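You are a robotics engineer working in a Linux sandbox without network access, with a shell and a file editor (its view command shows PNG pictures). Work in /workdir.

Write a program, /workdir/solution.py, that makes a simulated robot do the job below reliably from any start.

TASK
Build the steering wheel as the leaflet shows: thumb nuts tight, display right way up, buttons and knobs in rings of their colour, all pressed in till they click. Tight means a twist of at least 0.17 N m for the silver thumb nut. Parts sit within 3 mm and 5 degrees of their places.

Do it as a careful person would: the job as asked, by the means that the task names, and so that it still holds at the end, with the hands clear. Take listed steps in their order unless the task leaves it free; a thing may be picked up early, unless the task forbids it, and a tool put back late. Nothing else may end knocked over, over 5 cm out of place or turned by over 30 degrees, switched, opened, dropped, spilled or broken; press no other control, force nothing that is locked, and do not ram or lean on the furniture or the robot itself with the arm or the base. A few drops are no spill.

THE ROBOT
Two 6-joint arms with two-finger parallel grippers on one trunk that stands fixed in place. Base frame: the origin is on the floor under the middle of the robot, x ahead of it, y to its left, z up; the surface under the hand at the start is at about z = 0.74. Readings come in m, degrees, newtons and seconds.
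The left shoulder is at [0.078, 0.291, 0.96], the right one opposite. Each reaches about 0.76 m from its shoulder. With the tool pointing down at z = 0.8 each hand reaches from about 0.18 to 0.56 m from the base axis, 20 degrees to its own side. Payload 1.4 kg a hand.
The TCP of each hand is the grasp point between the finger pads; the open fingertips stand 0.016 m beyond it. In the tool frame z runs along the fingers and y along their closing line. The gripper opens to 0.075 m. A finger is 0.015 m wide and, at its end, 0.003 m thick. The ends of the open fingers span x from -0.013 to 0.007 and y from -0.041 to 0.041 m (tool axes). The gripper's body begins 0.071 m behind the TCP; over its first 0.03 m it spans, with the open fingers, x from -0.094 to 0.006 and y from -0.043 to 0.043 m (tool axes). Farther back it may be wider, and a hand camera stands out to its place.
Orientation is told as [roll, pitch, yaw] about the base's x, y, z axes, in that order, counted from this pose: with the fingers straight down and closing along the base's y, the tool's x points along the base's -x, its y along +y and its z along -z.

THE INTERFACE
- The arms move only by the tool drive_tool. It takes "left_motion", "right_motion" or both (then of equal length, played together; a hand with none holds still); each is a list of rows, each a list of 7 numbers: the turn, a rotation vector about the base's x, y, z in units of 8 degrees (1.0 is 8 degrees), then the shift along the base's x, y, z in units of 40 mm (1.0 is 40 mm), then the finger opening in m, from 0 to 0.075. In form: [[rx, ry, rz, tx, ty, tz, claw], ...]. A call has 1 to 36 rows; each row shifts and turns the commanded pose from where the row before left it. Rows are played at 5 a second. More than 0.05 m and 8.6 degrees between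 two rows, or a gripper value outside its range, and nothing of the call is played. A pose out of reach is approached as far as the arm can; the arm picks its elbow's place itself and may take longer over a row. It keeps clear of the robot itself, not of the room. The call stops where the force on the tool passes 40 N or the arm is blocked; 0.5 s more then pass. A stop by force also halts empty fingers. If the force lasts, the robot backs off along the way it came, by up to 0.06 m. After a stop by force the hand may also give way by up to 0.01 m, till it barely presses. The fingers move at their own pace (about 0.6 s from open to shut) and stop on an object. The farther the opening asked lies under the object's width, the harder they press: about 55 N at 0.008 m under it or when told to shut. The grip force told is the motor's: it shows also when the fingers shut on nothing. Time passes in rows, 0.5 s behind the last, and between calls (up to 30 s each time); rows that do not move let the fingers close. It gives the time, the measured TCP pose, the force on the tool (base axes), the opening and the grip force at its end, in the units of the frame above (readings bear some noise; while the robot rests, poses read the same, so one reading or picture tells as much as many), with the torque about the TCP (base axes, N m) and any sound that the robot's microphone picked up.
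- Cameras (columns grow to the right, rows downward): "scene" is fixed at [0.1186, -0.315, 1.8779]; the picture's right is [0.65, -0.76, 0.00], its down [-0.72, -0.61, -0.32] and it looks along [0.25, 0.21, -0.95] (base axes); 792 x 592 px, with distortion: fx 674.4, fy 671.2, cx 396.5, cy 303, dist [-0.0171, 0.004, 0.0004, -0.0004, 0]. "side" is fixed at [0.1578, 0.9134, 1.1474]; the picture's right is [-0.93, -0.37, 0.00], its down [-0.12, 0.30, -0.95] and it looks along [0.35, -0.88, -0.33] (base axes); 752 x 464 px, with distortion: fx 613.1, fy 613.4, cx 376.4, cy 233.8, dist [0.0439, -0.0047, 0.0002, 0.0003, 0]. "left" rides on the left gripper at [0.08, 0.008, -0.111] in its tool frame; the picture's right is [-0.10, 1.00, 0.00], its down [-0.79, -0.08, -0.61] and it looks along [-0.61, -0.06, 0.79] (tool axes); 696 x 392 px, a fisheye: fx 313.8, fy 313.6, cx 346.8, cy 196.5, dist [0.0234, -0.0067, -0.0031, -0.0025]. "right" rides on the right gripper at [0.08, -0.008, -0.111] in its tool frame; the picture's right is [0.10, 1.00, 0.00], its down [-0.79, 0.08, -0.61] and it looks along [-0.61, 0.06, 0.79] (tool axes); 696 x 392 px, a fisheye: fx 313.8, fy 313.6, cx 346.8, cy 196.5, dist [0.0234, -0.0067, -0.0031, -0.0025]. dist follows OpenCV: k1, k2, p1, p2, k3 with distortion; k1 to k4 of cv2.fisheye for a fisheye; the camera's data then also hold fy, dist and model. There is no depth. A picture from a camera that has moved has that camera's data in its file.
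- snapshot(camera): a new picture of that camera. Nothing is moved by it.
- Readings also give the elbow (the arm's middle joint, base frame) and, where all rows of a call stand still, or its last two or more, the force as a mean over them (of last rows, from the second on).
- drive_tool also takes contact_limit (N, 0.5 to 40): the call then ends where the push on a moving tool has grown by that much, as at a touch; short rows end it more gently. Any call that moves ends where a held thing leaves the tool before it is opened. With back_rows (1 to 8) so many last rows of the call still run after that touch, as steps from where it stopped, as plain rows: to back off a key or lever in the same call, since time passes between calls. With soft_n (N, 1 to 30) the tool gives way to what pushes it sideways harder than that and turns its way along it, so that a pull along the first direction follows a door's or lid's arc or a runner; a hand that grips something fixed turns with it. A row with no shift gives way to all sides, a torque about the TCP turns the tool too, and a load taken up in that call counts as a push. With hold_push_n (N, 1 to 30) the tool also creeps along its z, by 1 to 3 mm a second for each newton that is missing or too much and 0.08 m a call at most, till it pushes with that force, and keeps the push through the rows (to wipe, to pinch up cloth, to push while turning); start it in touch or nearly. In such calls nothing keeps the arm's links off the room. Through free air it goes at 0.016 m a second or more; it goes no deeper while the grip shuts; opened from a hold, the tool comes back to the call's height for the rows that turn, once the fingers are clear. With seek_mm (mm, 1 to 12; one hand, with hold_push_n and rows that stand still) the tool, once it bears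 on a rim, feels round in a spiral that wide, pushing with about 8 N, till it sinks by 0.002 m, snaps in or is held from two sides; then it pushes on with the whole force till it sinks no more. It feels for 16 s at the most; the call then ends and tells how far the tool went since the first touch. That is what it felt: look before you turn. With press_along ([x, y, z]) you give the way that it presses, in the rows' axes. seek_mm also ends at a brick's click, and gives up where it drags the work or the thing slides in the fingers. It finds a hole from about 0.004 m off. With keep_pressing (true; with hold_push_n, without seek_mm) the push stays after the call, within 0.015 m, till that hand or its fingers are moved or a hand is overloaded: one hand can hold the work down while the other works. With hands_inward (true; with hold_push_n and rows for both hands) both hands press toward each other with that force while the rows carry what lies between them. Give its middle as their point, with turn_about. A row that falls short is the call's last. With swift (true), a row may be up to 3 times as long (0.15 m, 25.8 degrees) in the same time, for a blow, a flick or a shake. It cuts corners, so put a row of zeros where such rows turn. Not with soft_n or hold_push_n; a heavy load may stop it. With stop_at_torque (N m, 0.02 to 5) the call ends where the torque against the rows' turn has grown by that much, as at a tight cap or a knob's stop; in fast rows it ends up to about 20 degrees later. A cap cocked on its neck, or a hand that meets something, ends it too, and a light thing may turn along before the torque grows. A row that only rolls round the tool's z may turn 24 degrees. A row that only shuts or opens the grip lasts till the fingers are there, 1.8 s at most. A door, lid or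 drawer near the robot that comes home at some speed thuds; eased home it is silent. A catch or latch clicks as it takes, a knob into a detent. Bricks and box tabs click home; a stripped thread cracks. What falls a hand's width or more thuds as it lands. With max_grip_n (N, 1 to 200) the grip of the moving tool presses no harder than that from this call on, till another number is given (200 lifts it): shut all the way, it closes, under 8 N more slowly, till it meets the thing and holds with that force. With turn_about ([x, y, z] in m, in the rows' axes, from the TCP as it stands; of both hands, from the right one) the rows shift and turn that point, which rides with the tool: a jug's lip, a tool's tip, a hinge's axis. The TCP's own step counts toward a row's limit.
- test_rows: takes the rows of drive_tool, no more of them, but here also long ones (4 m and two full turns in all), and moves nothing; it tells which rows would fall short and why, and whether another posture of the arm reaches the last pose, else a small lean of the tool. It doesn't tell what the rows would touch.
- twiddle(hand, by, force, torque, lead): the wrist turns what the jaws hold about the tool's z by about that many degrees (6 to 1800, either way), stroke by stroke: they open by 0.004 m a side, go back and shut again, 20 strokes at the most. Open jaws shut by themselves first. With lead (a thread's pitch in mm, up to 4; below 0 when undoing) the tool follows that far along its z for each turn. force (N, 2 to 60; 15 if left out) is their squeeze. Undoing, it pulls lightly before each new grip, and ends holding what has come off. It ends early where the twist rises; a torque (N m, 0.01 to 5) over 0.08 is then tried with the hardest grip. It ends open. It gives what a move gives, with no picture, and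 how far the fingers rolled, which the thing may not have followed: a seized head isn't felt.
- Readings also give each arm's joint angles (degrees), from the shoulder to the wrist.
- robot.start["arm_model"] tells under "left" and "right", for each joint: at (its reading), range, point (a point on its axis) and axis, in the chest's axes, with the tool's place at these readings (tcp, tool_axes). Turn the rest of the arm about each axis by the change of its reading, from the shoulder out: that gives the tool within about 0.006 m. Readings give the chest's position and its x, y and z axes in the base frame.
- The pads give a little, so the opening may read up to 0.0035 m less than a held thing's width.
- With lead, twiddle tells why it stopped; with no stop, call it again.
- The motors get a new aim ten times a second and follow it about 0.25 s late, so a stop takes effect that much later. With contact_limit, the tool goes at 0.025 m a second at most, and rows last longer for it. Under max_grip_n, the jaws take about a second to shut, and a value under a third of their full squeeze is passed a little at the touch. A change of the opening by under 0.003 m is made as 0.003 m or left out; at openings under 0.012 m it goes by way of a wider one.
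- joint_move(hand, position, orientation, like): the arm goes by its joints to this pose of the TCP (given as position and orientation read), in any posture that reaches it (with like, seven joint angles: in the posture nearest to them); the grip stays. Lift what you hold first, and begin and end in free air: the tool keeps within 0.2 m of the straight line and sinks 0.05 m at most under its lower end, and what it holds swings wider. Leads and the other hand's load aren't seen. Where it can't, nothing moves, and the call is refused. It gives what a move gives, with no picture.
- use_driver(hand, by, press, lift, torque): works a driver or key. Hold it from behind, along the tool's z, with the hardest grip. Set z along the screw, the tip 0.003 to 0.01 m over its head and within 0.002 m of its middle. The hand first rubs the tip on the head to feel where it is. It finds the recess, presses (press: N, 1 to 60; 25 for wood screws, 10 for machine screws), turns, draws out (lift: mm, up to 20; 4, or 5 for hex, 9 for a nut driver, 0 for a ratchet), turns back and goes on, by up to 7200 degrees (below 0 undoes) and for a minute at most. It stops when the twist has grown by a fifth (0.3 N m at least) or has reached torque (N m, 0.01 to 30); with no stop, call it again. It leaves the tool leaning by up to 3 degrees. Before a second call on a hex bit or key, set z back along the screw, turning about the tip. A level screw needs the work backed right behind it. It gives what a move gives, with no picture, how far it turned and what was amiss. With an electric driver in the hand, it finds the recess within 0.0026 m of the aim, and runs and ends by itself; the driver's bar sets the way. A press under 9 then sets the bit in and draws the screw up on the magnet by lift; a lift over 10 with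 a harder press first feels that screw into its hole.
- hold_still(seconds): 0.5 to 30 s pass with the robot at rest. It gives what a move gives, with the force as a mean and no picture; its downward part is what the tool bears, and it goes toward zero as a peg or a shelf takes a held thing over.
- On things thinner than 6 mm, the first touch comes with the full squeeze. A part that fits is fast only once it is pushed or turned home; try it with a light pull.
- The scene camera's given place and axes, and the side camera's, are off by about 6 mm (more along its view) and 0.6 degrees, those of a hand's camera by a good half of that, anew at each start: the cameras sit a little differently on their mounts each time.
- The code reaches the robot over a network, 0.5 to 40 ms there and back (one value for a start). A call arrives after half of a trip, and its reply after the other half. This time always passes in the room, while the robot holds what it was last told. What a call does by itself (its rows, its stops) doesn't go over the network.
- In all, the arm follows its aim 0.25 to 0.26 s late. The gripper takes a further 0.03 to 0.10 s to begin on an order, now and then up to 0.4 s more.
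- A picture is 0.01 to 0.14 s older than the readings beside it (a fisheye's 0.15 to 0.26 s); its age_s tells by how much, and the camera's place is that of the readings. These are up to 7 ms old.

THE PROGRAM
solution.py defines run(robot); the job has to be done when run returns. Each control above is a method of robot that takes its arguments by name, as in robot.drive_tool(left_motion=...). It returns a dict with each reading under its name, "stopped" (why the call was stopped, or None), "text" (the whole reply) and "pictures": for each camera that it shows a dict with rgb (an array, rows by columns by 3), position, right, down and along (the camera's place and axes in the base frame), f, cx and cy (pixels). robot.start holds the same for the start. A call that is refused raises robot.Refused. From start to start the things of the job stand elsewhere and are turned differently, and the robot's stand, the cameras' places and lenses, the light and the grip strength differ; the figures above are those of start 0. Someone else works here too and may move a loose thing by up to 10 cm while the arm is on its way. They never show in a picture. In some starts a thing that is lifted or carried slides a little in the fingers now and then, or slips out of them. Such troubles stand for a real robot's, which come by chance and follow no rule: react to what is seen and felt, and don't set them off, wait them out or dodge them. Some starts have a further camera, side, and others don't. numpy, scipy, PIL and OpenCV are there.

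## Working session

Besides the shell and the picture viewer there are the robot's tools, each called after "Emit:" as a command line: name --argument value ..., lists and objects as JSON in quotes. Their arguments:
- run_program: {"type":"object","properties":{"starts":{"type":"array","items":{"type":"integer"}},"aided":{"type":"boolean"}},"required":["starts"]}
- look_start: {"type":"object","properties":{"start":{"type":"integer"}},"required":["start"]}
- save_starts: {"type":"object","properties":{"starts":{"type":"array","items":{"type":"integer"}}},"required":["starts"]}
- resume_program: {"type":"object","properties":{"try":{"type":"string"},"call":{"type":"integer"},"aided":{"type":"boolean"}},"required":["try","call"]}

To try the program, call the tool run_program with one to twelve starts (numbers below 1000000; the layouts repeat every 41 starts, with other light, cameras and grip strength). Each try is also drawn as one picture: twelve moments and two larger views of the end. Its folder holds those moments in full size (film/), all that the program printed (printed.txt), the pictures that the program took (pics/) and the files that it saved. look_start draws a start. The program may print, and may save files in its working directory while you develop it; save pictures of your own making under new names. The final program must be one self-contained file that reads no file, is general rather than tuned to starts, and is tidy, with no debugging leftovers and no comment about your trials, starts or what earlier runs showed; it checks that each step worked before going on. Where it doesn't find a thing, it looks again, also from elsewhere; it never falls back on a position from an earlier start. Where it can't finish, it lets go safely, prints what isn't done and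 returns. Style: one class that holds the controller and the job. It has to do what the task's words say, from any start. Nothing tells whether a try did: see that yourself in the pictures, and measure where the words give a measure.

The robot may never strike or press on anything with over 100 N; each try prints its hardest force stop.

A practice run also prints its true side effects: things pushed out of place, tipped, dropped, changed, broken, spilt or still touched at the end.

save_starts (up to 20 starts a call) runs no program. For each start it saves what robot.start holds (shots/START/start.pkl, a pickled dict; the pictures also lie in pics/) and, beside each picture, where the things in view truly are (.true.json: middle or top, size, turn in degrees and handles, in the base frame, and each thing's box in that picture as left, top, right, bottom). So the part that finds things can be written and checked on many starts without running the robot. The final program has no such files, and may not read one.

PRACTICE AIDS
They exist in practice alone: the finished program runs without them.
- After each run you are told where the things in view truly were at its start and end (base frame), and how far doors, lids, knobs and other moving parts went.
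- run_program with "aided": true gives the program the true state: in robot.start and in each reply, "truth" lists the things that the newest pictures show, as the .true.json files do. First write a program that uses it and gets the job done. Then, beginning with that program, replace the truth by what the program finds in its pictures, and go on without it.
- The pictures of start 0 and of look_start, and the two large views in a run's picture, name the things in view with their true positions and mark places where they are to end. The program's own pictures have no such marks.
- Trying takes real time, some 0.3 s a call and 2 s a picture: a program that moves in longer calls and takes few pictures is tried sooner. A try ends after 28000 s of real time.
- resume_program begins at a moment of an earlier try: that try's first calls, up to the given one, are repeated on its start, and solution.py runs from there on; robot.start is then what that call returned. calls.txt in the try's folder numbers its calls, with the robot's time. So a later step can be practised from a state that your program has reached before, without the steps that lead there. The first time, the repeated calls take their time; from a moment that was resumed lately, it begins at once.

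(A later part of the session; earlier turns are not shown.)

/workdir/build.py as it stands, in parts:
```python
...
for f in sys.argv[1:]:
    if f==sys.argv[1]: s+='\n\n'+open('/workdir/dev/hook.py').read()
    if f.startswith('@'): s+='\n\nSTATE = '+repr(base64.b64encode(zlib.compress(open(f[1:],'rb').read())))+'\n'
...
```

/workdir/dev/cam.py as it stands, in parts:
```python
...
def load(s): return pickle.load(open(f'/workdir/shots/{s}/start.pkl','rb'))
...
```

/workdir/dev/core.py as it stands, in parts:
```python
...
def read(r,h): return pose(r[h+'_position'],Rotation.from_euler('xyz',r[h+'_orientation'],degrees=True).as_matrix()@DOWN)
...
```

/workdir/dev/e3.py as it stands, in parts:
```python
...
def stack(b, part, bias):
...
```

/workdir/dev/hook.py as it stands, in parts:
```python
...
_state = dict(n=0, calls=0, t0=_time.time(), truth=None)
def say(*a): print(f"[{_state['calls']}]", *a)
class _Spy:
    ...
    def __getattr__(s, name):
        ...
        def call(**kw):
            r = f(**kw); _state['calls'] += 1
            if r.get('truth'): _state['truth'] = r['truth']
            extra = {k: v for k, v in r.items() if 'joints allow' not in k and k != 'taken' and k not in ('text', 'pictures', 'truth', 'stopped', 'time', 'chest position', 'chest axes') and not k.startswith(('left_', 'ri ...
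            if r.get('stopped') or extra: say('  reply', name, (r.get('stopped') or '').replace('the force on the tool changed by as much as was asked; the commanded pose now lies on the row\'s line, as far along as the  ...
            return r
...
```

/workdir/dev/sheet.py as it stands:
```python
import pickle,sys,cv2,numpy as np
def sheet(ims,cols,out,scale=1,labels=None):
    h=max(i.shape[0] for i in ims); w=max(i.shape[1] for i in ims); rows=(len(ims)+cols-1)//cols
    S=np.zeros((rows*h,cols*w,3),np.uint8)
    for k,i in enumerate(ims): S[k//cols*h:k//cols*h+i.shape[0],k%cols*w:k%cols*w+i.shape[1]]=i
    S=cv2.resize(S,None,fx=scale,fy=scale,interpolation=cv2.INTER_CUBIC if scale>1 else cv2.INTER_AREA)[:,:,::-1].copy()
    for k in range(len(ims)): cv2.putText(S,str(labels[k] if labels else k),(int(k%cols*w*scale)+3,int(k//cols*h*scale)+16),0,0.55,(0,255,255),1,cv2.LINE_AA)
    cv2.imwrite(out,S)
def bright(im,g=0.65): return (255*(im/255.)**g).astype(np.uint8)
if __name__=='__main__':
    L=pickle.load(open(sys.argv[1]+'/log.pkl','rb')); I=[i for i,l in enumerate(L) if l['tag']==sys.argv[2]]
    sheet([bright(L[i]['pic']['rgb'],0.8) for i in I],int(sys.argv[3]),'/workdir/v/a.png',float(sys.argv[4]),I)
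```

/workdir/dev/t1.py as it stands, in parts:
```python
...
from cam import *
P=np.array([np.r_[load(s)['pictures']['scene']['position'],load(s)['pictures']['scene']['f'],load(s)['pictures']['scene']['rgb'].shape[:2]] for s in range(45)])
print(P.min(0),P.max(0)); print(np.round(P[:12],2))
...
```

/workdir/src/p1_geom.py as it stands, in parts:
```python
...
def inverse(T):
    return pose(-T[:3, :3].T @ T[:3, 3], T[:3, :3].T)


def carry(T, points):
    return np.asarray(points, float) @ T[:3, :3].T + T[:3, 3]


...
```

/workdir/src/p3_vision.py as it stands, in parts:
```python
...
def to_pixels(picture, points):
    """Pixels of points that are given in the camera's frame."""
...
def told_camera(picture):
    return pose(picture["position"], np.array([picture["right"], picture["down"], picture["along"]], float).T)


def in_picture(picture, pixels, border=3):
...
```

Emit:
run_program --starts '[1,13,26,38]' --aided true

```text
start 1: the program ran to its end; ended at 39 s after 23 calls; force stops 0; side effects: none; picture: runs/017_start1/film.png
truly, at the start (base frame, m): shift paddle bar middle [0.543, -0.164, 0.764], turned -120.0 degrees; wheel spacer middle [0.187, -0.449, 0.747], turned -52.0 degrees; steering wheel plate middle [0.681, -0.26, 0.764], turned -137.0 degrees; clamp plate middle [0.116, -0.534, 0.744], turned -86.0 degrees; silver thumb nut middle [0.372, -0.331, 0.746], turned -78.0 degrees; silver thumb nut middle [0.308, -0.381, 0.746], turned 69.0 degrees; silver thumb nut middle [0.277, -0.416, 0.746], turned 120.0 degrees; red push button middle [0.296, -0.323, 0.758], turned -135.0 degrees; yellow push button middle [0.428, -0.142, 0.749], turned 23.0 degrees; white push button middle [0.262, -0.357, 0.758], turned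 -135.0 degrees; green push button middle [0.347, -0.197, 0.749], turned -151.0 degrees; orange push button middle [0.19, -0.365, 0.749], turned 157.0 degrees; blue push button middle [0.255, -0.275, 0.749], turned -105.0 degrees; purple rotary knob middle [0.208, -0.632, 0.755], turned -124.0 degrees; gold rotary knob middle [0.05, -0.751, 0.751], turned -102.0 degrees; dash display middle [0.246, -0.695, 0.756], turned -124.0 degrees
truly, at the end (base frame, m): shift paddle bar middle [0.543, -0.164, 0.764], turned -120.0 degrees; wheel spacer middle [0.187, -0.449, 0.747], turned -52.0 degrees; steering wheel plate middle [0.681, -0.26, 0.764], turned -137.0 degrees; clamp plate middle [0.116, -0.534, 0.744], turned -86.0 degrees; silver thumb nut middle [0.372, -0.331, 0.746], turned -78.0 degrees; silver thumb nut middle [0.308, -0.381, 0.746], turned 69.0 degrees; silver thumb nut middle [0.277, -0.416, 0.746], turned 120.0 degrees; red push button middle [0.296, -0.323, 0.758], turned -135.0 degrees; yellow push button middle [0.428, -0.142, 0.749], turned 23.0 degrees; white push button middle [0.262, -0.357, 0.758], turned -135.0 degrees; green push button middle [0.347, -0.197, 0.749], turned -151.0 degrees; orange push button middle [0.19, -0.365, 0.749], turned 157.0 degrees; blue push button middle [0.255, -0.275, 0.749], turned -105.0 degrees; purple rotary knob middle [0.208, -0.632, 0.755], turned -124.0 degrees; gold rotary knob middle [0.05, -0.751, 0.751], turned -102.0 degrees; dash display middle [0.246, -0.695, 0.756], turned -124.0 degrees
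 25.1  26.4 -15.6  88.2   4.2  24.7] [ 4.2  0.  -1.8  0.1 -1.   0.6]
[8]   reply drive_tool  {'left hand out of reach, approached as far as the arm can': 'row 10 (row 10: joint 4 at its end (1 is at the shoulder); short by 0.017 m and 4.0 degrees)'}
[8] left -20.535546239689047 [  3.5  61.7 -76.2 104.5   0.    3.5] [ 26.4   2.3 -27.8   0.8  -7.2  -0.7]
[10]   reply drive_tool stopped in row 13 (left hand): the arm was blocked; the commanded pose is now the measured one {'left hand out of reach, approached as far as the arm can': 'row 12 (row 12: joint 4 at its end (1 is at the shoulder); short by 0.008 m and 2.0 degrees)', 'stops so far': 1}
[10] left -14.616249658779408 [-31.   62.8 -76.2  98.6   1.4 -16. ] [13.2 -5.2 -3.3 -4.1 -6.7 -0.3]
[12]   reply drive_tool stopped in row 10 (left hand): the arm was blocked; the commanded pose is now the measured one {'left hand out of reach, approached as far as the arm can': 'row 9 (row 9: joint 4 at its end (1 is at the shoulder); short by 0.012 m and 3.0 degrees)', 'stops so far': 2}
[12] left -10.06760942119397 [-39.6  26.6 -11.7  94.1  -6.6 -18.5] [ 16.8 -12.1 -18.6  -4.1  -5.3  -0.8]
[14]   reply drive_tool  {'stops so far': 2}
[14] left 3.6991697330621136 [69.5  6.2  3.5 80.3  0.  -0.5] [-1.  -1.  -1.8 -1.6  0.5  0.4]
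[15]   reply drive_tool  {'stops so far': 2}
[15] right -4.225050333422152 [-25.1  26.4 -15.6  88.2  -4.2 -24.7] [ 0.9 -0.4 -1.3  0.1 -0.5 -0.2]
[17]   reply drive_tool  {'right hand out of reach, approached as far as the arm can': 'row 10 (row 10: joint 4 at its end (1 is at the shoulder); short by 0.017 m and 4.0 degrees)', 'stops so far': 2}
[17] right -20.535546239689047 [ -3.5  61.7 -76.2 104.5   0.   -3.5] [ 29.8  -3.2 -26.4  -1.   -8.3   0.9]
[19]   reply drive_tool  {'right hand out of reach, approached as far as the arm can': 'row 12 (row 12: joint 4 at its end (1 is at the shoulder); short by 0.008 m and 2.0 degrees)', 'stops so far': 2}
[19] right -14.616249658779408 [ 31.   62.8 -76.2  98.6  -1.4  16. ] [ -0.2   1.9 -17.4   2.3  -2.6   0.3]
[21]   reply drive_tool  {'right hand out of reach, approached as far as the arm can': 'row 8 (row 8: joint 4 at its end (1 is at the shoulder); short by 0.006 m and 2.0 degrees)', 'stops so far': 2}
[21] right -10.06760942119397 [ 39.6  26.6 -11.7  94.1   6.6  18.5] [ 21.4  14.5 -12.7   3.9  -5.9   0.1]
[23]   reply drive_tool  {'stops so far': 2}
[23] right 3.6991697330621136 [-69.5   6.2   3.5  80.3   0.    0.5] [-3.1 -0.2  2.8  1.2  0.1 -1. ]

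start 13: the program ran to its end; ended at 38 s after 23 calls; force stops 0; side effects: none; picture: runs/017_start13/film.png
truly, at the start (base frame, m): shift paddle bar middle [0.364, 0.185, 0.764], turned -78.0 degrees; wheel spacer middle [0.388, -0.372, 0.747], turned 63.0 degrees; steering wheel plate middle [0.581, 0.156, 0.764], turned -89.0 degrees; clamp plate middle [0.745, -0.576, 0.744], turned 84.0 degrees; silver thumb nut middle [0.388, -0.07, 0.746], turned 109.0 degrees; silver thumb nut middle [0.395, -0.14, 0.746], turned -120.0 degrees; silver thumb nut middle [0.411, -0.279, 0.746], turned 63.0 degrees; red push button middle [0.396, -0.218, 0.749], turned -49.0 degrees; yellow push button middle [0.295, -0.027, 0.749], turned 12.0 degrees; white push button middle [0.298, -0.181, 0.749], turned 47.0 degrees; green push button middle [0.271, -0.074, 0.749], turned 87.0 degrees; orange push button middle [0.284, -0.288, 0.749], turned -36.0 degrees; blue push button middle [0.284, -0.114, 0.749], turned -61.0 degrees; purple rotary knob middle [0.514, -0.472, 0.755], turned -89.0 degrees; gold rotary knob middle [0.514, -0.532, 0.755], turned -89.0 degrees; dash display middle [0.7, -0.452, 0.752], turned -165.0 degrees
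truly, at the end (base frame, m): shift paddle bar middle [0.364, 0.185, 0.764], turned -78.0 degrees; wheel spacer middle [0.388, -0.372, 0.747], turned 63.0 degrees; steering wheel plate middle [0.581, 0.156, 0.764], turned -89.0 degrees; clamp plate middle [0.745, -0.576, 0.744], turned 84.0 degrees; silver thumb nut middle [0.388, -0.07, 0.746], turned 109.0 degrees; silver thumb nut middle [0.395, -0.14, 0.746], turned -120.0 degrees; silver thumb nut middle [0.411, -0.279, 0.746], turned 63.0 degrees; red push button middle [0.396, -0.218, 0.749], turned -49.0 degrees; yellow push button middle [0.295, -0.027, 0.749], turned 12.0 degrees; white push button middle [0.298, -0.181, 0.749], turned 47.0 degrees; green push button middle [0.271, -0.074, 0.749], turned 87.0 degrees; orange push button middle [0.284, -0.288, 0.749], turned -36.0 degrees; blue push button middle [0.284, -0.114, 0.749], turned -61.0 degrees; purple rotary knob middle [0.514, -0.472, 0.755], turned -89.0 degrees; gold rotary knob middle [0.514, -0.532, 0.755], turned -89.0 degrees; dash display middle [0.7, -0.452, 0.752], turned -165.0 degrees
[3] left 3.6991697330621136 [69.5  6.2  3.5 80.3  0.  -0.5] [-0.8  1.  -1.1  0.5  0.4  0.6]
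[4] right 3.6991697330621136 [-69.5   6.2   3.5  80.3   0.    0.5] [-2.4  1.   1.7  0.2  0.4  0.7]
[6] left -4.225050333422152 [ 25.1  26.4 -15.6  88.2   4.2  24.7] [ 2.7 -1.5 -2.7 -0.2 -0.8  0.5]
[8]   reply drive_tool  {'left hand out of reach, approached as far as the arm can': 'row 10 (row 10: joint 4 at its end (1 is at the shoulder); short by 0.026 m and 5.0 degrees)'}
[8] left -20.535546239689047 [  3.5  61.7 -76.2 104.5   0.    3.5] [ 38.5   3.6 -28.7   1.   -9.8  -1. ]
[10]   reply drive_tool  {'left hand out of reach, approached as far as the arm can': 'row 11 (row 11: joint 4 at its end (1 is at the shoulder); short by 0.018 m and 3.0 degrees)'}
[10] left -14.616249658779408 [-31.   62.8 -76.2  98.6   1.4 -16. ] [  7.5  -7.9 -23.   -3.2  -3.6   0. ]
[12]   reply drive_tool  {'left hand out of reach, approached as far as the arm can': 'row 8 (row 8: joint 4 at its end (1 is at the shoulder); short by 0.008 m and 2.0 degrees)'}
[12] left -10.06760942119397 [-39.6  26.6 -11.7  94.1  -6.6 -18.5] [ 22.8 -15.6 -11.5  -3.8  -6.3  -0.2]
[14] left 3.6991697330621136 [69.5  6.2  3.5 80.3  0.  -0.5] [-3.2 -0.6  2.6 -1.  -0.5  0.9]
[15] right -4.225050333422152 [-25.1  26.4 -15.6  88.2  -4.2 -24.7] [ 3.3  0.6 -3.4 -0.  -0.8 -0.9]
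[17]   reply drive_tool  {'right hand out of reach, approached as far as the arm can': 'row 10 (row 10: joint 4 at its end (1 is at the shoulder); short by 0.026 m and 5.0 degrees)'}
[17] right -20.535546239689047 [ -3.5  61.7 -76.2 104.5   0.   -3.5] [ 35.2  -4.5 -30.2  -1.   -8.4   0.8]
[19]   reply drive_tool  {'right hand out of reach, approached as far as the arm can': 'row 13 (row 13: joint 4 at its end (1 is at the shoulder); short by 0.008 m and 2.0 degrees)'}
[19] right -14.616249658779408 [ 31.   62.8 -76.2  98.6  -1.4  16. ] [-3.3 -1.4 -9.2  2.3 -3.2 -0.2]
[21]   reply drive_tool  {'right hand out of reach, approached as far as the arm can': 'row 7 (row 7: joint 4 at its end (1 is at the shoulder); short by 0.005 m and 1.0 degrees)'}
[21] right -10.06760942119397 [ 39.6  26.6 -11.7  94.1   6.6  18.5] [ 19.7  12.3 -16.8   3.2  -5.    0.4]
[23] right 3.6991697330621136 [-69.5   6.2   3.5  80.3   0.    0.5] [-1.   3.2  4.   0.8 -0.7 -0.9]

start 26: the program ran to its end; ended at 37 s after 23 calls; force stops 0; side effects: none; picture: runs/017_start26/film.png
truly, at the start (base frame, m): shift paddle bar middle [0.366, 0.352, 0.764], turned -93.0 degrees; wheel spacer middle [0.392, -0.151, 0.747], turned 163.0 degrees; steering wheel plate middle [0.642, 0.363, 0.764], turned -99.0 degrees; clamp plate middle [0.486, -0.294, 0.744], turned -92.0 degrees; silver thumb nut middle [0.484, 0.154, 0.746], turned -127.0 degrees; silver thumb nut middle [0.464, 0.034, 0.746], turned -126.0 degrees; silver thumb nut middle [0.468, -0.053, 0.746], turned -126.0 degrees; red push button middle [0.338, 0.054, 0.749], turned -55.0 degrees; yellow push button middle [0.35, 0.223, 0.749], turned 148.0 degrees; white push button middle [0.318, -0.007, 0.749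], turned 74.0 degrees; green push button middle [0.328, 0.115, 0.749], turned -43.0 degrees; orange push button middle [0.501, -0.151, 0.749], turned -111.0 degrees; blue push button middle [0.438, 0.14, 0.749], turned -34.0 degrees; purple rotary knob middle [0.547, -0.263, 0.751], turned -61.0 degrees; gold rotary knob middle [0.426, -0.373, 0.751], turned -159.0 degrees; dash display middle [0.697, -0.316, 0.756], turned -82.0 degrees
truly, at the end (base frame, m): shift paddle bar middle [0.366, 0.352, 0.764], turned -93.0 degrees; wheel spacer middle [0.392, -0.151, 0.747], turned 163.0 degrees; steering wheel plate middle [0.642, 0.363, 0.764], turned -99.0 degrees; clamp plate middle [0.486, -0.294, 0.744], turned -92.0 degrees; silver thumb nut middle [0.484, 0.154, 0.746], turned -127.0 degrees; silver thumb nut middle [0.464, 0.034, 0.746], turned -126.0 degrees; silver thumb nut middle [0.468, -0.053, 0.746], turned -126.0 degrees; red push button middle [0.338, 0.054, 0.749], turned -55.0 degrees; yellow push button middle [0.35, 0.223, 0.749], turned 148.0 degrees; white push button middle [0.318, -0.007, 0.749], turned 74.0 degrees; green push button middle [0.328, 0.115, 0.749], turned -43.0 degrees; orange push button middle [0.501, -0.151, 0.749], turned -111.0 degrees; blue push button middle [0.438, 0.14, 0.749], turned -34.0 degrees; purple rotary knob middle [0.547, -0.263, 0.751], turned -61.0 degrees; gold rotary knob middle [0.426, -0.373, 0.751], turned -159.0 degrees; dash display middle [0.697, -0.316, 0.756], turned -82.0 degrees
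[3] left 3.6991697330621136 [69.5  6.2  3.5 80.3  0.  -0.5] [-2.1 -1.6  0.6 -0.3  0.1  0.5]
[4] right 3.6991697330621136 [-69.5   6.2   3.5  80.3   0.    0.5] [-2.5 -0.2 -1.8 -0.3  0.1  0.9]
[6] left -4.225050333422152 [ 25.1  26.4 -15.6  88.2   4.2  24.7] [ 2.2  0.2 -0.3 -0.1 -0.9  0.3]
[8]   reply drive_tool  {'left hand out of reach, approached as far as the arm can': 'row 10 (row 10: joint 4 at its end (1 is at the shoulder); short by 0.017 m and 4.0 degrees)'}
[8] left -20.535546239689047 [  3.5  61.7 -76.2 104.5   0.    3.5] [ 32.4   4.3 -28.7   0.9  -8.6  -1. ]
[10]   reply drive_tool  {'left hand out of reach, approached as far as the arm can': 'row 12 (row 12: joint 4 at its end (1 is at the shoulder); short by 0.017 m and 3.0 degrees)'}
[10] left -14.616249658779408 [-31.   62.8 -76.2  98.6   1.4 -16. ] [  1.4  -6.6 -20.   -2.7  -3.   -0. ]
[12]   reply drive_tool  {'left hand out of reach, approached as far as the arm can': 'row 8 (row 8: joint 4 at its end (1 is at the shoulder); short by 0.007 m and 2.0 degrees)'}
[12] left -10.06760942119397 [-39.6  26.6 -11.7  94.1  -6.6 -18.5] [ 21.6 -16.3 -10.5  -4.1  -6.4  -0. ]
[14] left 3.6991697330621136 [69.5  6.2  3.5 80.3  0.  -0.5] [ 0.5 -1.6  0.1 -1.2 -0.3  0.8]
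[15] right -4.225050333422152 [-25.1  26.4 -15.6  88.2  -4.2 -24.7] [ 2.8  0.5 -3.3 -0.1 -0.6 -0.8]
[17]   reply drive_tool  {'right hand out of reach, approached as far as the arm can': 'row 10 (row 10: joint 4 at its end (1 is at the shoulder); short by 0.018 m and 4.0 degrees)'}
[17] right -20.535546239689047 [ -3.5  61.7 -76.2 104.5   0.   -3.5] [ 56.8  -2.8 -29.6  -1.2 -14.1   0.7]
[19]   reply drive_tool  {'right hand out of reach, approached as far as the arm can': 'row 10 (row 10: joint 4 at its end (1 is at the shoulder); short by 0.024 m and 4.0 degrees)'}
[19] right -14.616249658779408 [ 31.   62.8 -76.2  98.6  -1.4  16. ] [ 14.9  23.1 -31.6   5.6  -5.    0.2]
[21]   reply drive_tool  {'right hand out of reach, approached as far as the arm can': 'row 7 (row 7: joint 4 at its end (1 is at the shoulder); short by 0.02 m and 5.0 degrees)'}
[21] right -10.06760942119397 [ 39.6  26.6 -11.7  94.1   6.6  18.5] [ 17.6  16.8 -11.4   3.9  -5.2   0.1]
[23] right 3.6991697330621136 [-69.5   6.2   3.5  80.3   0.    0.5] [ 0.4 -0.  -1.6  0.8 -0.6 -1. ]

start 38: the program ran to its end; ended at 38 s after 23 calls; force stops 0; side effects: none; picture: runs/017_start38/film.png
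truly, at the start (base frame, m): shift paddle bar middle [0.413, 0.159, 0.764], turned -86.0 degrees; wheel spacer middle [0.679, -0.133, 0.747], turned 36.0 degrees; steering wheel plate middle [0.64, 0.174, 0.764], turned -92.0 degrees; clamp plate middle [0.366, -0.383, 0.744], turned -178.0 degrees; silver thumb nut middle [0.475, -0.082, 0.746], turned 54.0 degrees; silver thumb nut middle [0.468, -0.16, 0.746], turned -69.0 degrees; silver thumb nut middle [0.466, -0.273, 0.746], turned -12.0 degrees; red push button middle [0.421, -0.257, 0.749], turned -92.0 degrees; yellow push button middle [0.333, 0.045, 0.749], turned 172.0 degrees; white push button middle [0.357, -0.318, 0.749], turned 84.0 degrees; green push button middle [0.338, -0.106, 0.749], turned 19.0 degrees; orange push button middle [0.319, -0.168, 0.749], turned -75.0 degrees; blue push button middle [0.388, -0.121, 0.758], turned -90.0 degrees; purple rotary knob middle [0.617, -0.475, 0.755], turned -93.0 degrees; gold rotary knob middle [0.509, -0.578, 0.751], turned 22.0 degrees; dash display middle [0.682, -0.509, 0.756], turned -93.0 degrees
truly, at the end (base frame, m): shift paddle bar middle [0.413, 0.159, 0.764], turned -86.0 degrees; wheel spacer middle [0.679, -0.133, 0.747], turned 36.0 degrees; steering wheel plate middle [0.64, 0.174, 0.764], turned -92.0 degrees; clamp plate middle [0.366, -0.383, 0.744], turned -178.0 degrees; silver thumb nut middle [0.475, -0.082, 0.746], turned 54.0 degrees; silver thumb nut middle [0.468, -0.16, 0.746], turned -69.0 degrees; silver thumb nut middle [0.466, -0.273, 0.746], turned -12.0 degrees; red push button middle [0.421, -0.257, 0.749], turned -92.0 degrees; yellow push button middle [0.333, 0.045, 0.749], turned 172.0 degrees; white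 push button middle [0.357, -0.318, 0.749], turned 84.0 degrees; green push button middle [0.338, -0.106, 0.749], turned 19.0 degrees; orange push button middle [0.319, -0.168, 0.749], turned -75.0 degrees; blue push button middle [0.388, -0.121, 0.758], turned -90.0 degrees; purple rotary knob middle [0.617, -0.475, 0.755], turned -93.0 degrees; gold rotary knob middle [0.509, -0.578, 0.751], turned 22.0 degrees; dash display middle [0.682, -0.509, 0.756], turned -93.0 degrees
[3] left 3.6991697330621136 [69.5  6.2  3.5 80.3  0.  -0.5] [-0.5  0.2  0.2  0.1  0.3  0.3]
[4] right 3.6991697330621136 [-69.5   6.2   3.5  80.3   0.    0.5] [-0.6 -1.  -0.2 -0.3  0.3  0.6]
[6] left -4.225050333422152 [ 25.1  26.4 -15.6  88.2   4.2  24.7] [ 1.  -1.  -1.  -0.2 -0.9  0.5]
[8]   reply drive_tool  {'left hand out of reach, approached as far as the arm can': 'row 10 (row 10: joint 4 at its end (1 is at the shoulder); short by 0.026 m and 5.0 degrees)'}
[8] left -20.535546239689047 [  3.5  61.7 -76.2 104.5   0.    3.5] [ 42.7   4.1 -28.9   1.  -10.6  -1.1]
[10]   reply drive_tool  {'left hand out of reach, approached as far as the arm can': 'row 11 (row 11: joint 4 at its end (1 is at the shoulder); short by 0.018 m and 3.0 degrees)'}
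[10] left -14.616249658779408 [-31.   62.8 -76.2  98.6   1.4 -16. ] [  3.1  -6.7 -22.8  -2.7  -3.    0.1]
[12]   reply drive_tool  {'left hand out of reach, approached as far as the arm can': 'row 7 (row 7: joint 4 at its end (1 is at the shoulder); short by 0.006 m and 1.0 degrees)'}
[12] left -10.06760942119397 [-39.6  26.6 -11.7  94.1  -6.6 -18.5] [ 23.5 -16.1 -12.8  -3.9  -6.2  -0.1]
[14] left 3.6991697330621136 [69.5  6.2  3.5 80.3  0.  -0.5] [-3.  -1.6  2.7 -1.3 -0.4  0.8]
[15] right -4.225050333422152 [-25.1  26.4 -15.6  88.2  -4.2 -24.7] [ 2.4  2.4 -1.4  0.2 -0.9 -0.5]
[17]   reply drive_tool  {'right hand out of reach, approached as far as the arm can': 'row 10 (row 10: joint 4 at its end (1 is at the shoulder); short by 0.026 m and 5.0 degrees)'}
[17] right -20.535546239689047 [ -3.5  61.7 -76.2 104.5   0.   -3.5] [ 41.6  -5.2 -25.5  -1.2 -10.6   0.4]
[19]   reply drive_tool  {'right hand out of reach, approached as far as the arm can': 'row 12 (row 12: joint 4 at its end (1 is at the shoulder); short by 0.008 m and 2.0 degrees)'}
[19] right -14.616249658779408 [ 31.   62.8 -76.2  98.6  -1.4  16. ] [ -4.1   4.4 -21.7   2.3  -1.8   0.2]
[21]   reply drive_tool  {'right hand out of reach, approached as far as the arm can': 'row 7 (row 7: joint 4 at its end (1 is at the shoulder); short by 0.006 m and 1.0 degrees)'}
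[21] right -10.06760942119397 [ 39.6  26.6 -11.7  94.1   6.6  18.5] [ 22.2  13.9 -12.3   3.7  -6.    0.1]
[23] right 3.6991697330621136 [-69.5   6.2   3.5  80.3   0.    0.5] [-1.6  1.8  1.4  1.1 -0.2 -0.8]
```

```bash
cd /workdir; ls runs; cut -c1-150 runs/017_start1/printed.txt
```

```text
002_start1
005_start0
006_start0
007_start0
008_start0
008_start17
009_start0
010_start0
011_start0
012_start0
013_start0
014_start0
015_start0
016_start0
017_start1
017_start13
017_start26
017_start38
[3] left 3.6991697330621136 [69.5  6.2  3.5 80.3  0.  -0.5] [-1.4  0.8 -0.5  0.6  0.3  0.2]
[4] right 3.6991697330621136 [-69.5   6.2   3.5  80.3   0.    0.5] [-0.  -0.8 -0.  -0.3 -0.   0.9]
[6] left -4.225050333422152 [ 25.1  26.4 -15.6  88.2   4.2  24.7] [ 4.2  0.  -1.8  0.1 -1.   0.6]
[8]   reply drive_tool  {'left hand out of reach, approached as far as the arm can': 'row 10 (row 10: joint 4 at its end (1 is at the shoulder); short
[8] left -20.535546239689047 [  3.5  61.7 -76.2 104.5   0.    3.5] [ 26.4   2.3 -27.8   0.8  -7.2  -0.7]
[10]   reply drive_tool stopped in row 13 (left hand): the arm was blocked; the commanded pose is now the measured one {'left hand out of reach, appro
[10] left -14.616249658779408 [-31.   62.8 -76.2  98.6   1.4 -16. ] [13.2 -5.2 -3.3 -4.1 -6.7 -0.3]
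[12]   reply drive_tool stopped in row 10 (left hand): the arm was blocked; the commanded pose is now the measured one {'left hand out of reach, appro
[12] left -10.06760942119397 [-39.6  26.6 -11.7  94.1  -6.6 -18.5] [ 16.8 -12.1 -18.6  -4.1  -5.3  -0.8]
[14]   reply drive_tool  {'stops so far': 2}
[14] left 3.6991697330621136 [69.5  6.2  3.5 80.3  0.  -0.5] [-1.  -1.  -1.8 -1.6  0.5  0.4]
[15]   reply drive_tool  {'stops so far': 2}
[15] right -4.225050333422152 [-25.1  26.4 -15.6  88.2  -4.2 -24.7] [ 0.9 -0.4 -1.3  0.1 -0.5 -0.2]
[17]   reply drive_tool  {'right hand out of reach, approached as far as the arm can': 'row 10 (row 10: joint 4 at its end (1 is at the shoulder); sho
[17] right -20.535546239689047 [ -3.5  61.7 -76.2 104.5   0.   -3.5] [ 29.8  -3.2 -26.4  -1.   -8.3   0.9]
[19]   reply drive_tool  {'right hand out of reach, approached as far as the arm can': 'row 12 (row 12: joint 4 at its end (1 is at the shoulder); sho
[19] right -14.616249658779408 [ 31.   62.8 -76.2  98.6  -1.4  16. ] [ -0.2   1.9 -17.4   2.3  -2.6   0.3]
[21]   reply drive_tool  {'right hand out of reach, approached as far as the arm can': 'row 8 (row 8: joint 4 at its end (1 is at the shoulder); short
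[21] right -10.06760942119397 [ 39.6  26.6 -11.7  94.1   6.6  18.5] [ 21.4  14.5 -12.7   3.9  -5.9   0.1]
[23]   reply drive_tool  {'stops so far': 2}
[23] right 3.6991697330621136 [-69.5   6.2   3.5  80.3   0.    0.5] [-3.1 -0.2  2.8  1.2  0.1 -1. ]
```

```bash
cd /workdir; python - <<'E'
s=open('dev/hook.py').read()
s=s.replace('''def say(*a): print(f"[{_state['calls']}]", *a)''','''_log = open('log.txt', 'w')
def say(*a): print(f"[{_state['calls']}]", *a, file=_log, flush=True)''')
s=s.replace("k != 'taken' and","k not in ('taken', 'stops so far') and")
open('dev/hook.py','w').write(s)
E
python -c "
import sys; sys.path.insert(0,'/workdir/dev')
from sheet import *
import glob
F=[f'runs/017_start{s}/o0005.jpg' for s in (1,13,26,38)]
sheet([cv2.imread(f)[:,:,::-1] for f in F],2,'/workdir/v/a.png',.5,F)"; cat runs/017_start1/calls.txt | tr '\n' ';'
```

```text
1 0.2 s snapshot;2 0.3 s snapshot;3 3.5 s drive_tool;4 6.7 s drive_tool;5 6.7 s snapshot;6 9.9 s drive_tool;7 9.9 s snapshot;8 12.5 s drive_tool;9 12.5 s snapshot;10 16.0 s drive_tool;11 16.0 s snapshot;12 18.9 s drive_tool;13 18.9 s snapshot;14 23.3 s drive_tool;15 26.4 s drive_tool;16 26.5 s snapshot;17 29.2 s drive_tool;18 29.3 s snapshot;19 32.2 s drive_tool;20 32.3 s snapshot;21 34.5 s drive_tool;22 34.5 s snapshot;23 38.9 s drive_tool;
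```

View /workdir/v/a.png

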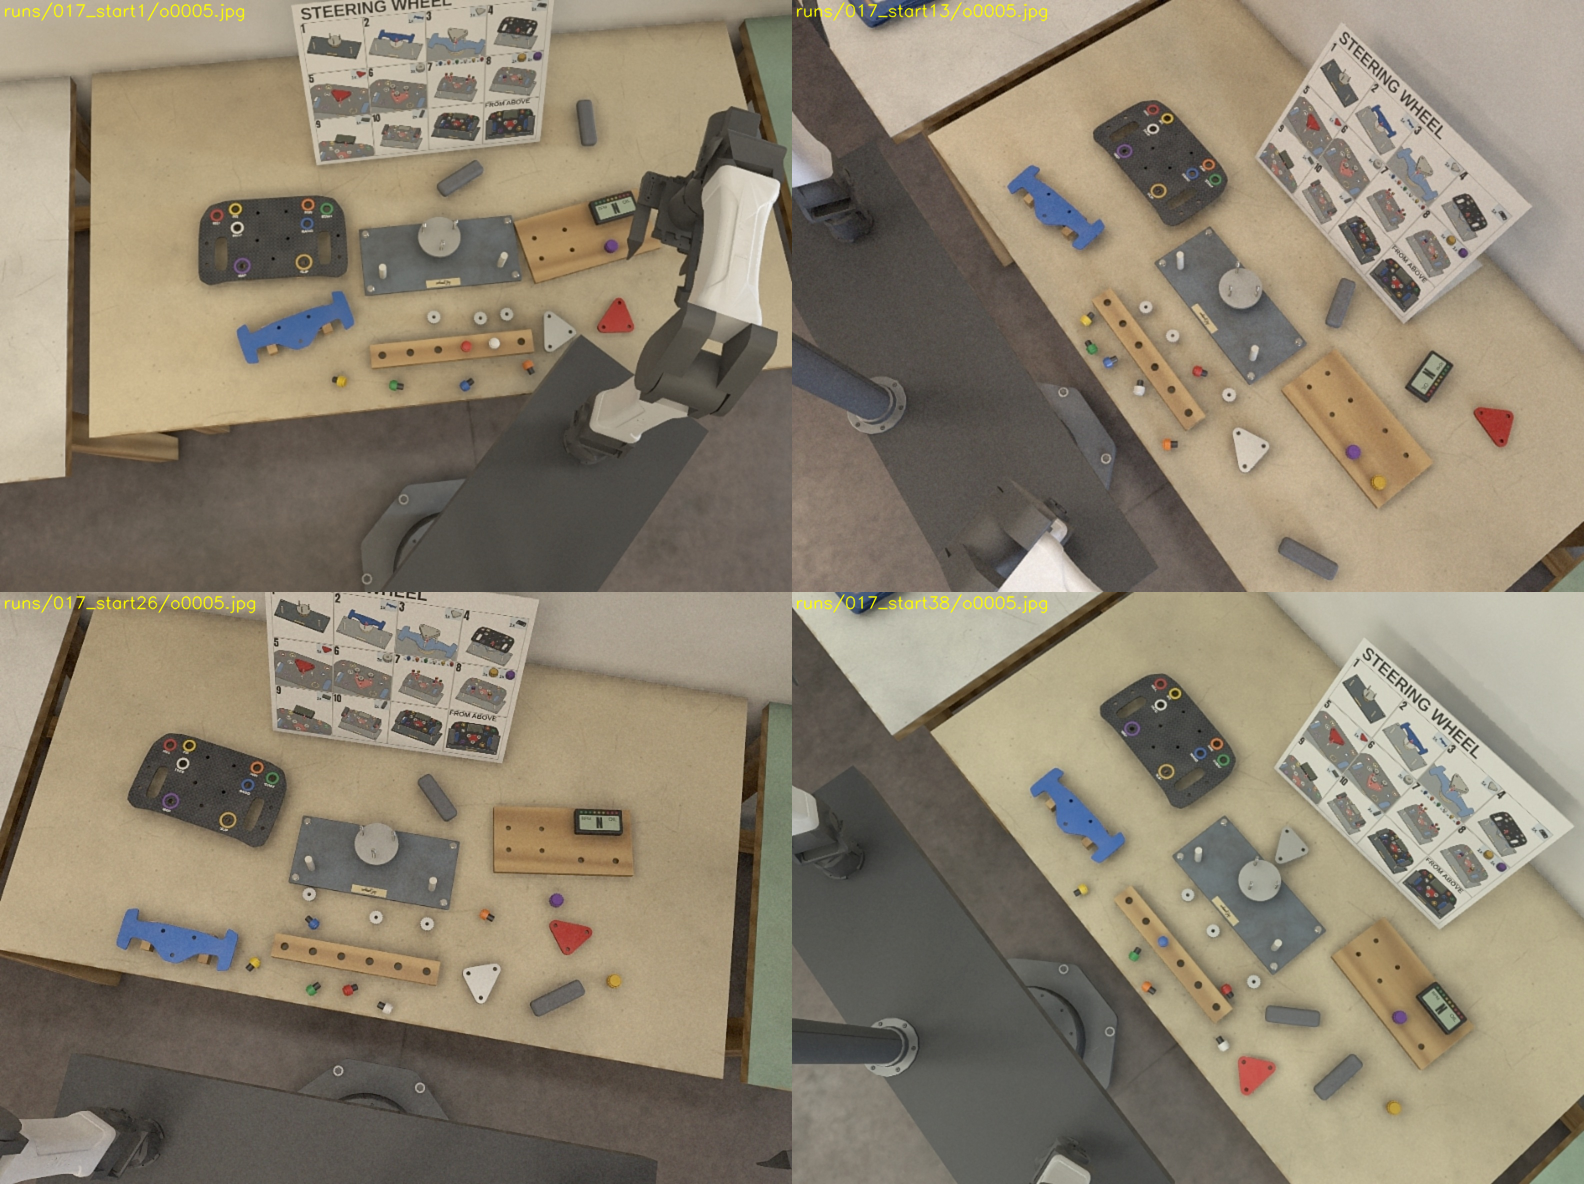

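View /workdir/runs/017_start1/film.png

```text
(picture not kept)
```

```bash
cd /workdir/dev && cat > t3.py <<'E'
from core import *
import json,collections
from cam import load
import matplotlib; matplotlib.use('Agg'); import matplotlib.pyplot as plt
A=collections.defaultdict(list); tabs=[]
def feat(c,t):
    L=np.log(c/255.+.03)-np.log(t/255.+.03); return np.stack([L.mean(-1),L[...,0]-L[...,1],L[...,1]-L[...,2]],-1)
for s in list(range(45)):
    st=load(s)
    for cam in ('scene','left','right'):
        p=st['pictures'][cam]; C=inverse(told_camera(p)); tr=json.load(open(glob.glob(f'/workdir/shots/{s}/pics/*{cam}.true.json')[0]))['things']
        g=np.array([(x,y,.74) for x in np.arange(.3,.7,.01) for y in np.arange(-.55,.4,.01)]); px=to_pixels(p,carry(C,g)); px=px[in_picture(p,px)].astype(int)
        c=p['rgb'][px[:,1],px[:,0]].astype(float); l=np.log(c+8); m=(l[:,0]-l[:,2]>.15)&(l[:,0]-l[:,2]<.6)&(l[:,0]-l[:,1]<.2)&(c.mean(1)>70)
        if m.sum()<200: continue
        t=np.median(c[m],0); tabs.append(np.r_[t,np.log(t[0]/t[1]),np.log(t[1]/t[2])])
        for th in tr:
            l,u,r,d=[int(v) for v in th['box']]; P=p['rgb'][max(u,0):d+1,max(l,0):r+1].reshape(-1,3).astype(float)
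            if len(P)<60: continue
            f=feat(P,t); n=th['name']
            if 'white' in n or 'nut' in n or 'spacer' in n: f=f[f[:,0]>-.35]; key=-f[:,2]
            elif 'wheel plate' in n or 'display' in n: key=-abs(f[:,0]-np.percentile(f[:,0],25))
            else: key=np.hypot(f[:,1],f[:,2])
            if len(f)<20: continue
            A[n].append(np.median(f[np.argsort(-key)[:max(len(f)//4,5)]],0))
np.set_printoptions(precision=2,suppress=True)
print('table',np.percentile(tabs,[0,5,50,95,100],axis=0))
fig,ax=plt.subplots(1,2,figsize=(16,8))
for k,(n,l) in enumerate(A.items()):
    l=np.array(l); print(n.ljust(22),len(l),np.median(l,0),np.percentile(l,10,axis=0),np.percentile(l,90,axis=0))
    ax[0].plot(l[:,1],l[:,2],'.x+'[k//7],label=n); ax[1].plot(l[:,0],l[:,2],'.x+'[k//7])
ax[0].legend(); ax[0].grid(); ax[1].grid(); plt.tight_layout(); plt.savefig('/workdir/v/a.png',dpi=80)
E
python t3.py
```

```text
Traceback (most recent call last):
  File "/workdir/dev/t3.py", line 4, in <module>
    import matplotlib; matplotlib.use('Agg'); import matplotlib.pyplot as plt
    ^^^^^^^^^^^^^^^^^
ModuleNotFoundError: No module named 'matplotlib'
```

```bash
cd /workdir/dev && sed -i '/matplotlib/d;/ax\[/d;/fig,ax/d' t3.py && python t3.py
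```

```text
Traceback (most recent call last):
  File "/workdir/dev/t3.py", line 16, in <module>
    l,u,r,d=[int(v) for v in th['box']]; P=p['rgb'][max(u,0):d+1,max(l,0):r+1].reshape(-1,3).astype(float)
                             ~~^^^^^^^
KeyError: 'box'
```

```bash
cd /workdir/dev && head -c 500 ../shots/3/pics/*scene.true.json; echo; k=$(python -c "
import json,glob
print([k for k in json.load(open(glob.glob('../shots/3/pics/*scene.true.json')[0]))['things'][0] if 'box' in k][0])"); sed -i "s/th\['box'\]/th['$k']/" t3.py; python t3.py
```

```text
{"time_s": 0.0, "things": [{"name": "shift paddle bar", "centre": [0.292, 0.155, 0.764], "size": [0.196, 0.076, 0.004], "yaw": -99.0, "tilt": 0, "foot_top_z": [0.762, 0.766], "box": [304, 210, 343, 259]}, {"name": "wheel spacer", "centre": [0.587, -0.221, 0.747], "size": [0.073, 0.055, 0.014], "yaw": -112.0, "tilt": 0, "foot_top_z": [0.74, 0.754], "box": [507, 302, 538, 331]}, {"name": "steering wheel plate", "centre": [0.523, 0.098, 0.764], "size": [0.262, 0.158, 0.004], "yaw": -104.0, "tilt": Traceback (most recent call last):
  File "/workdir/dev/t3.py", line 16, in <module>
    l,u,r,d=[int(v) for v in th['box']]; P=p['rgb'][max(u,0):d+1,max(l,0):r+1].reshape(-1,3).astype(float)
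                             ~~^^^^^^^
KeyError: 'box'
```

```bash
cd /workdir/dev && sed -i "s/        for th in tr:/        for th in [x for x in tr if 'box' in x]:/" t3.py; python t3.py
```

```text
table [[103.    91.    70.     0.01   0.21]
 [139.   121.7   87.4    0.09   0.24]
 [165.   145.   108.     0.14   0.29]
 [198.6  175.   138.2    0.18   0.35]
 [220.   196.   151.     0.2    0.39]]
shift paddle bar       134 [-0.54 -0.5  -0.76] [-0.65 -0.56 -0.79] [-0.31 -0.42 -0.71]
wheel spacer           128 [ 0.04 -0.08 -0.17] [-0.07 -0.09 -0.21] [ 0.29 -0.07 -0.14]
steering wheel plate   135 [-0.99 -0.07 -0.19] [-1.1  -0.08 -0.21] [-0.81 -0.05 -0.17]
clamp plate            129 [-0.69  1.02 -0.11] [-0.84  0.81 -0.19] [-0.46  1.12 -0.06]
silver thumb nut       391 [ 0.09 -0.08 -0.17] [-0.05 -0.09 -0.2 ] [ 0.29 -0.07 -0.15]
red push button        131 [-0.79  0.9  -0.06] [-1.03  0.7  -0.14] [-0.61  1.04  0.  ]
yellow push button     130 [-0.35  0.09  0.89] [-0.59  0.05  0.63] [-0.23  0.11  1.12]
green push button      133 [-0.68 -0.69  0.33] [-0.86 -0.79  0.24] [-0.57 -0.55  0.4 ]
orange push button     127 [-0.53  0.51  0.44] [-0.81  0.41  0.23] [-0.38  0.55  0.59]
blue push button       135 [-0.6 -0.4 -0.7] [-0.74 -0.46 -0.75] [-0.44 -0.32 -0.64]
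purple rotary knob     126 [-0.59  0.38 -0.95] [-0.98  0.33 -1.01] [-0.39  0.43 -0.83]
gold rotary knob       124 [-0.66  0.21  0.86] [-0.88  0.14  0.75] [-0.24  0.29  1.03]
dash display           130 [-0.95 -0.02 -0.01] [-1.21 -0.07 -0.14] [-0.55  0.12  0.09]
white push button      130 [ 0.23 -0.07 -0.17] [ 0.09 -0.09 -0.22] [ 0.32 -0.06 -0.14]
```

```bash
cd /workdir/dev && cat > t4.py <<'E'
from core import *
ims=[];lab=[]
for d in sorted(glob.glob('../runs/017_start*'))+['../runs/016_start0']:
    seen=set()
    for f in sorted(glob.glob(d+'/s*.pkl')):
        s=pickle.load(open(f,'rb'))
        for t in s['truth']:
            if t['name'] not in ('wheel grip',) and not any(k in t['name'] for k in ('button','knob','nut','plate','bar','spacer','display')): print('other',t)
            if t['name']=='wheel grip':
                key=tuple(t['centre'])
                if key not in seen: print(d[-8:],{k:v for k,v in t.items() if k!='box'})
                seen.add(key)
                p=s['picture']; c=carry(inverse(told_camera(p)),np.array(t['centre'])); px=to_pixels(p,c)
                if s['name']!='scene' and np.linalg.norm(c)<.36 and in_picture(p,px,30) and px[1]<260:
                    ims.append(cv2.resize(cv2.getRectSubPix(bright(p['rgb'],.7),(140,140),tuple(map(float,px))),None,fx=2.2,fy=2.2,interpolation=cv2.INTER_CUBIC)); lab.append(f[-16:-4]+f" t{t['tilt']}")
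sheet(ims[:15],5,'../v/a.png',1,lab)
E
python t4.py
```

```text
6_start0 {'name': 'wheel grip', 'centre': [0.647, -0.399, 0.754], 'size': [0.028, 0.092, 0.028], 'yaw': 40.0, 'tilt': 0, 'foot_top_z': [0.74, 0.768]}
```

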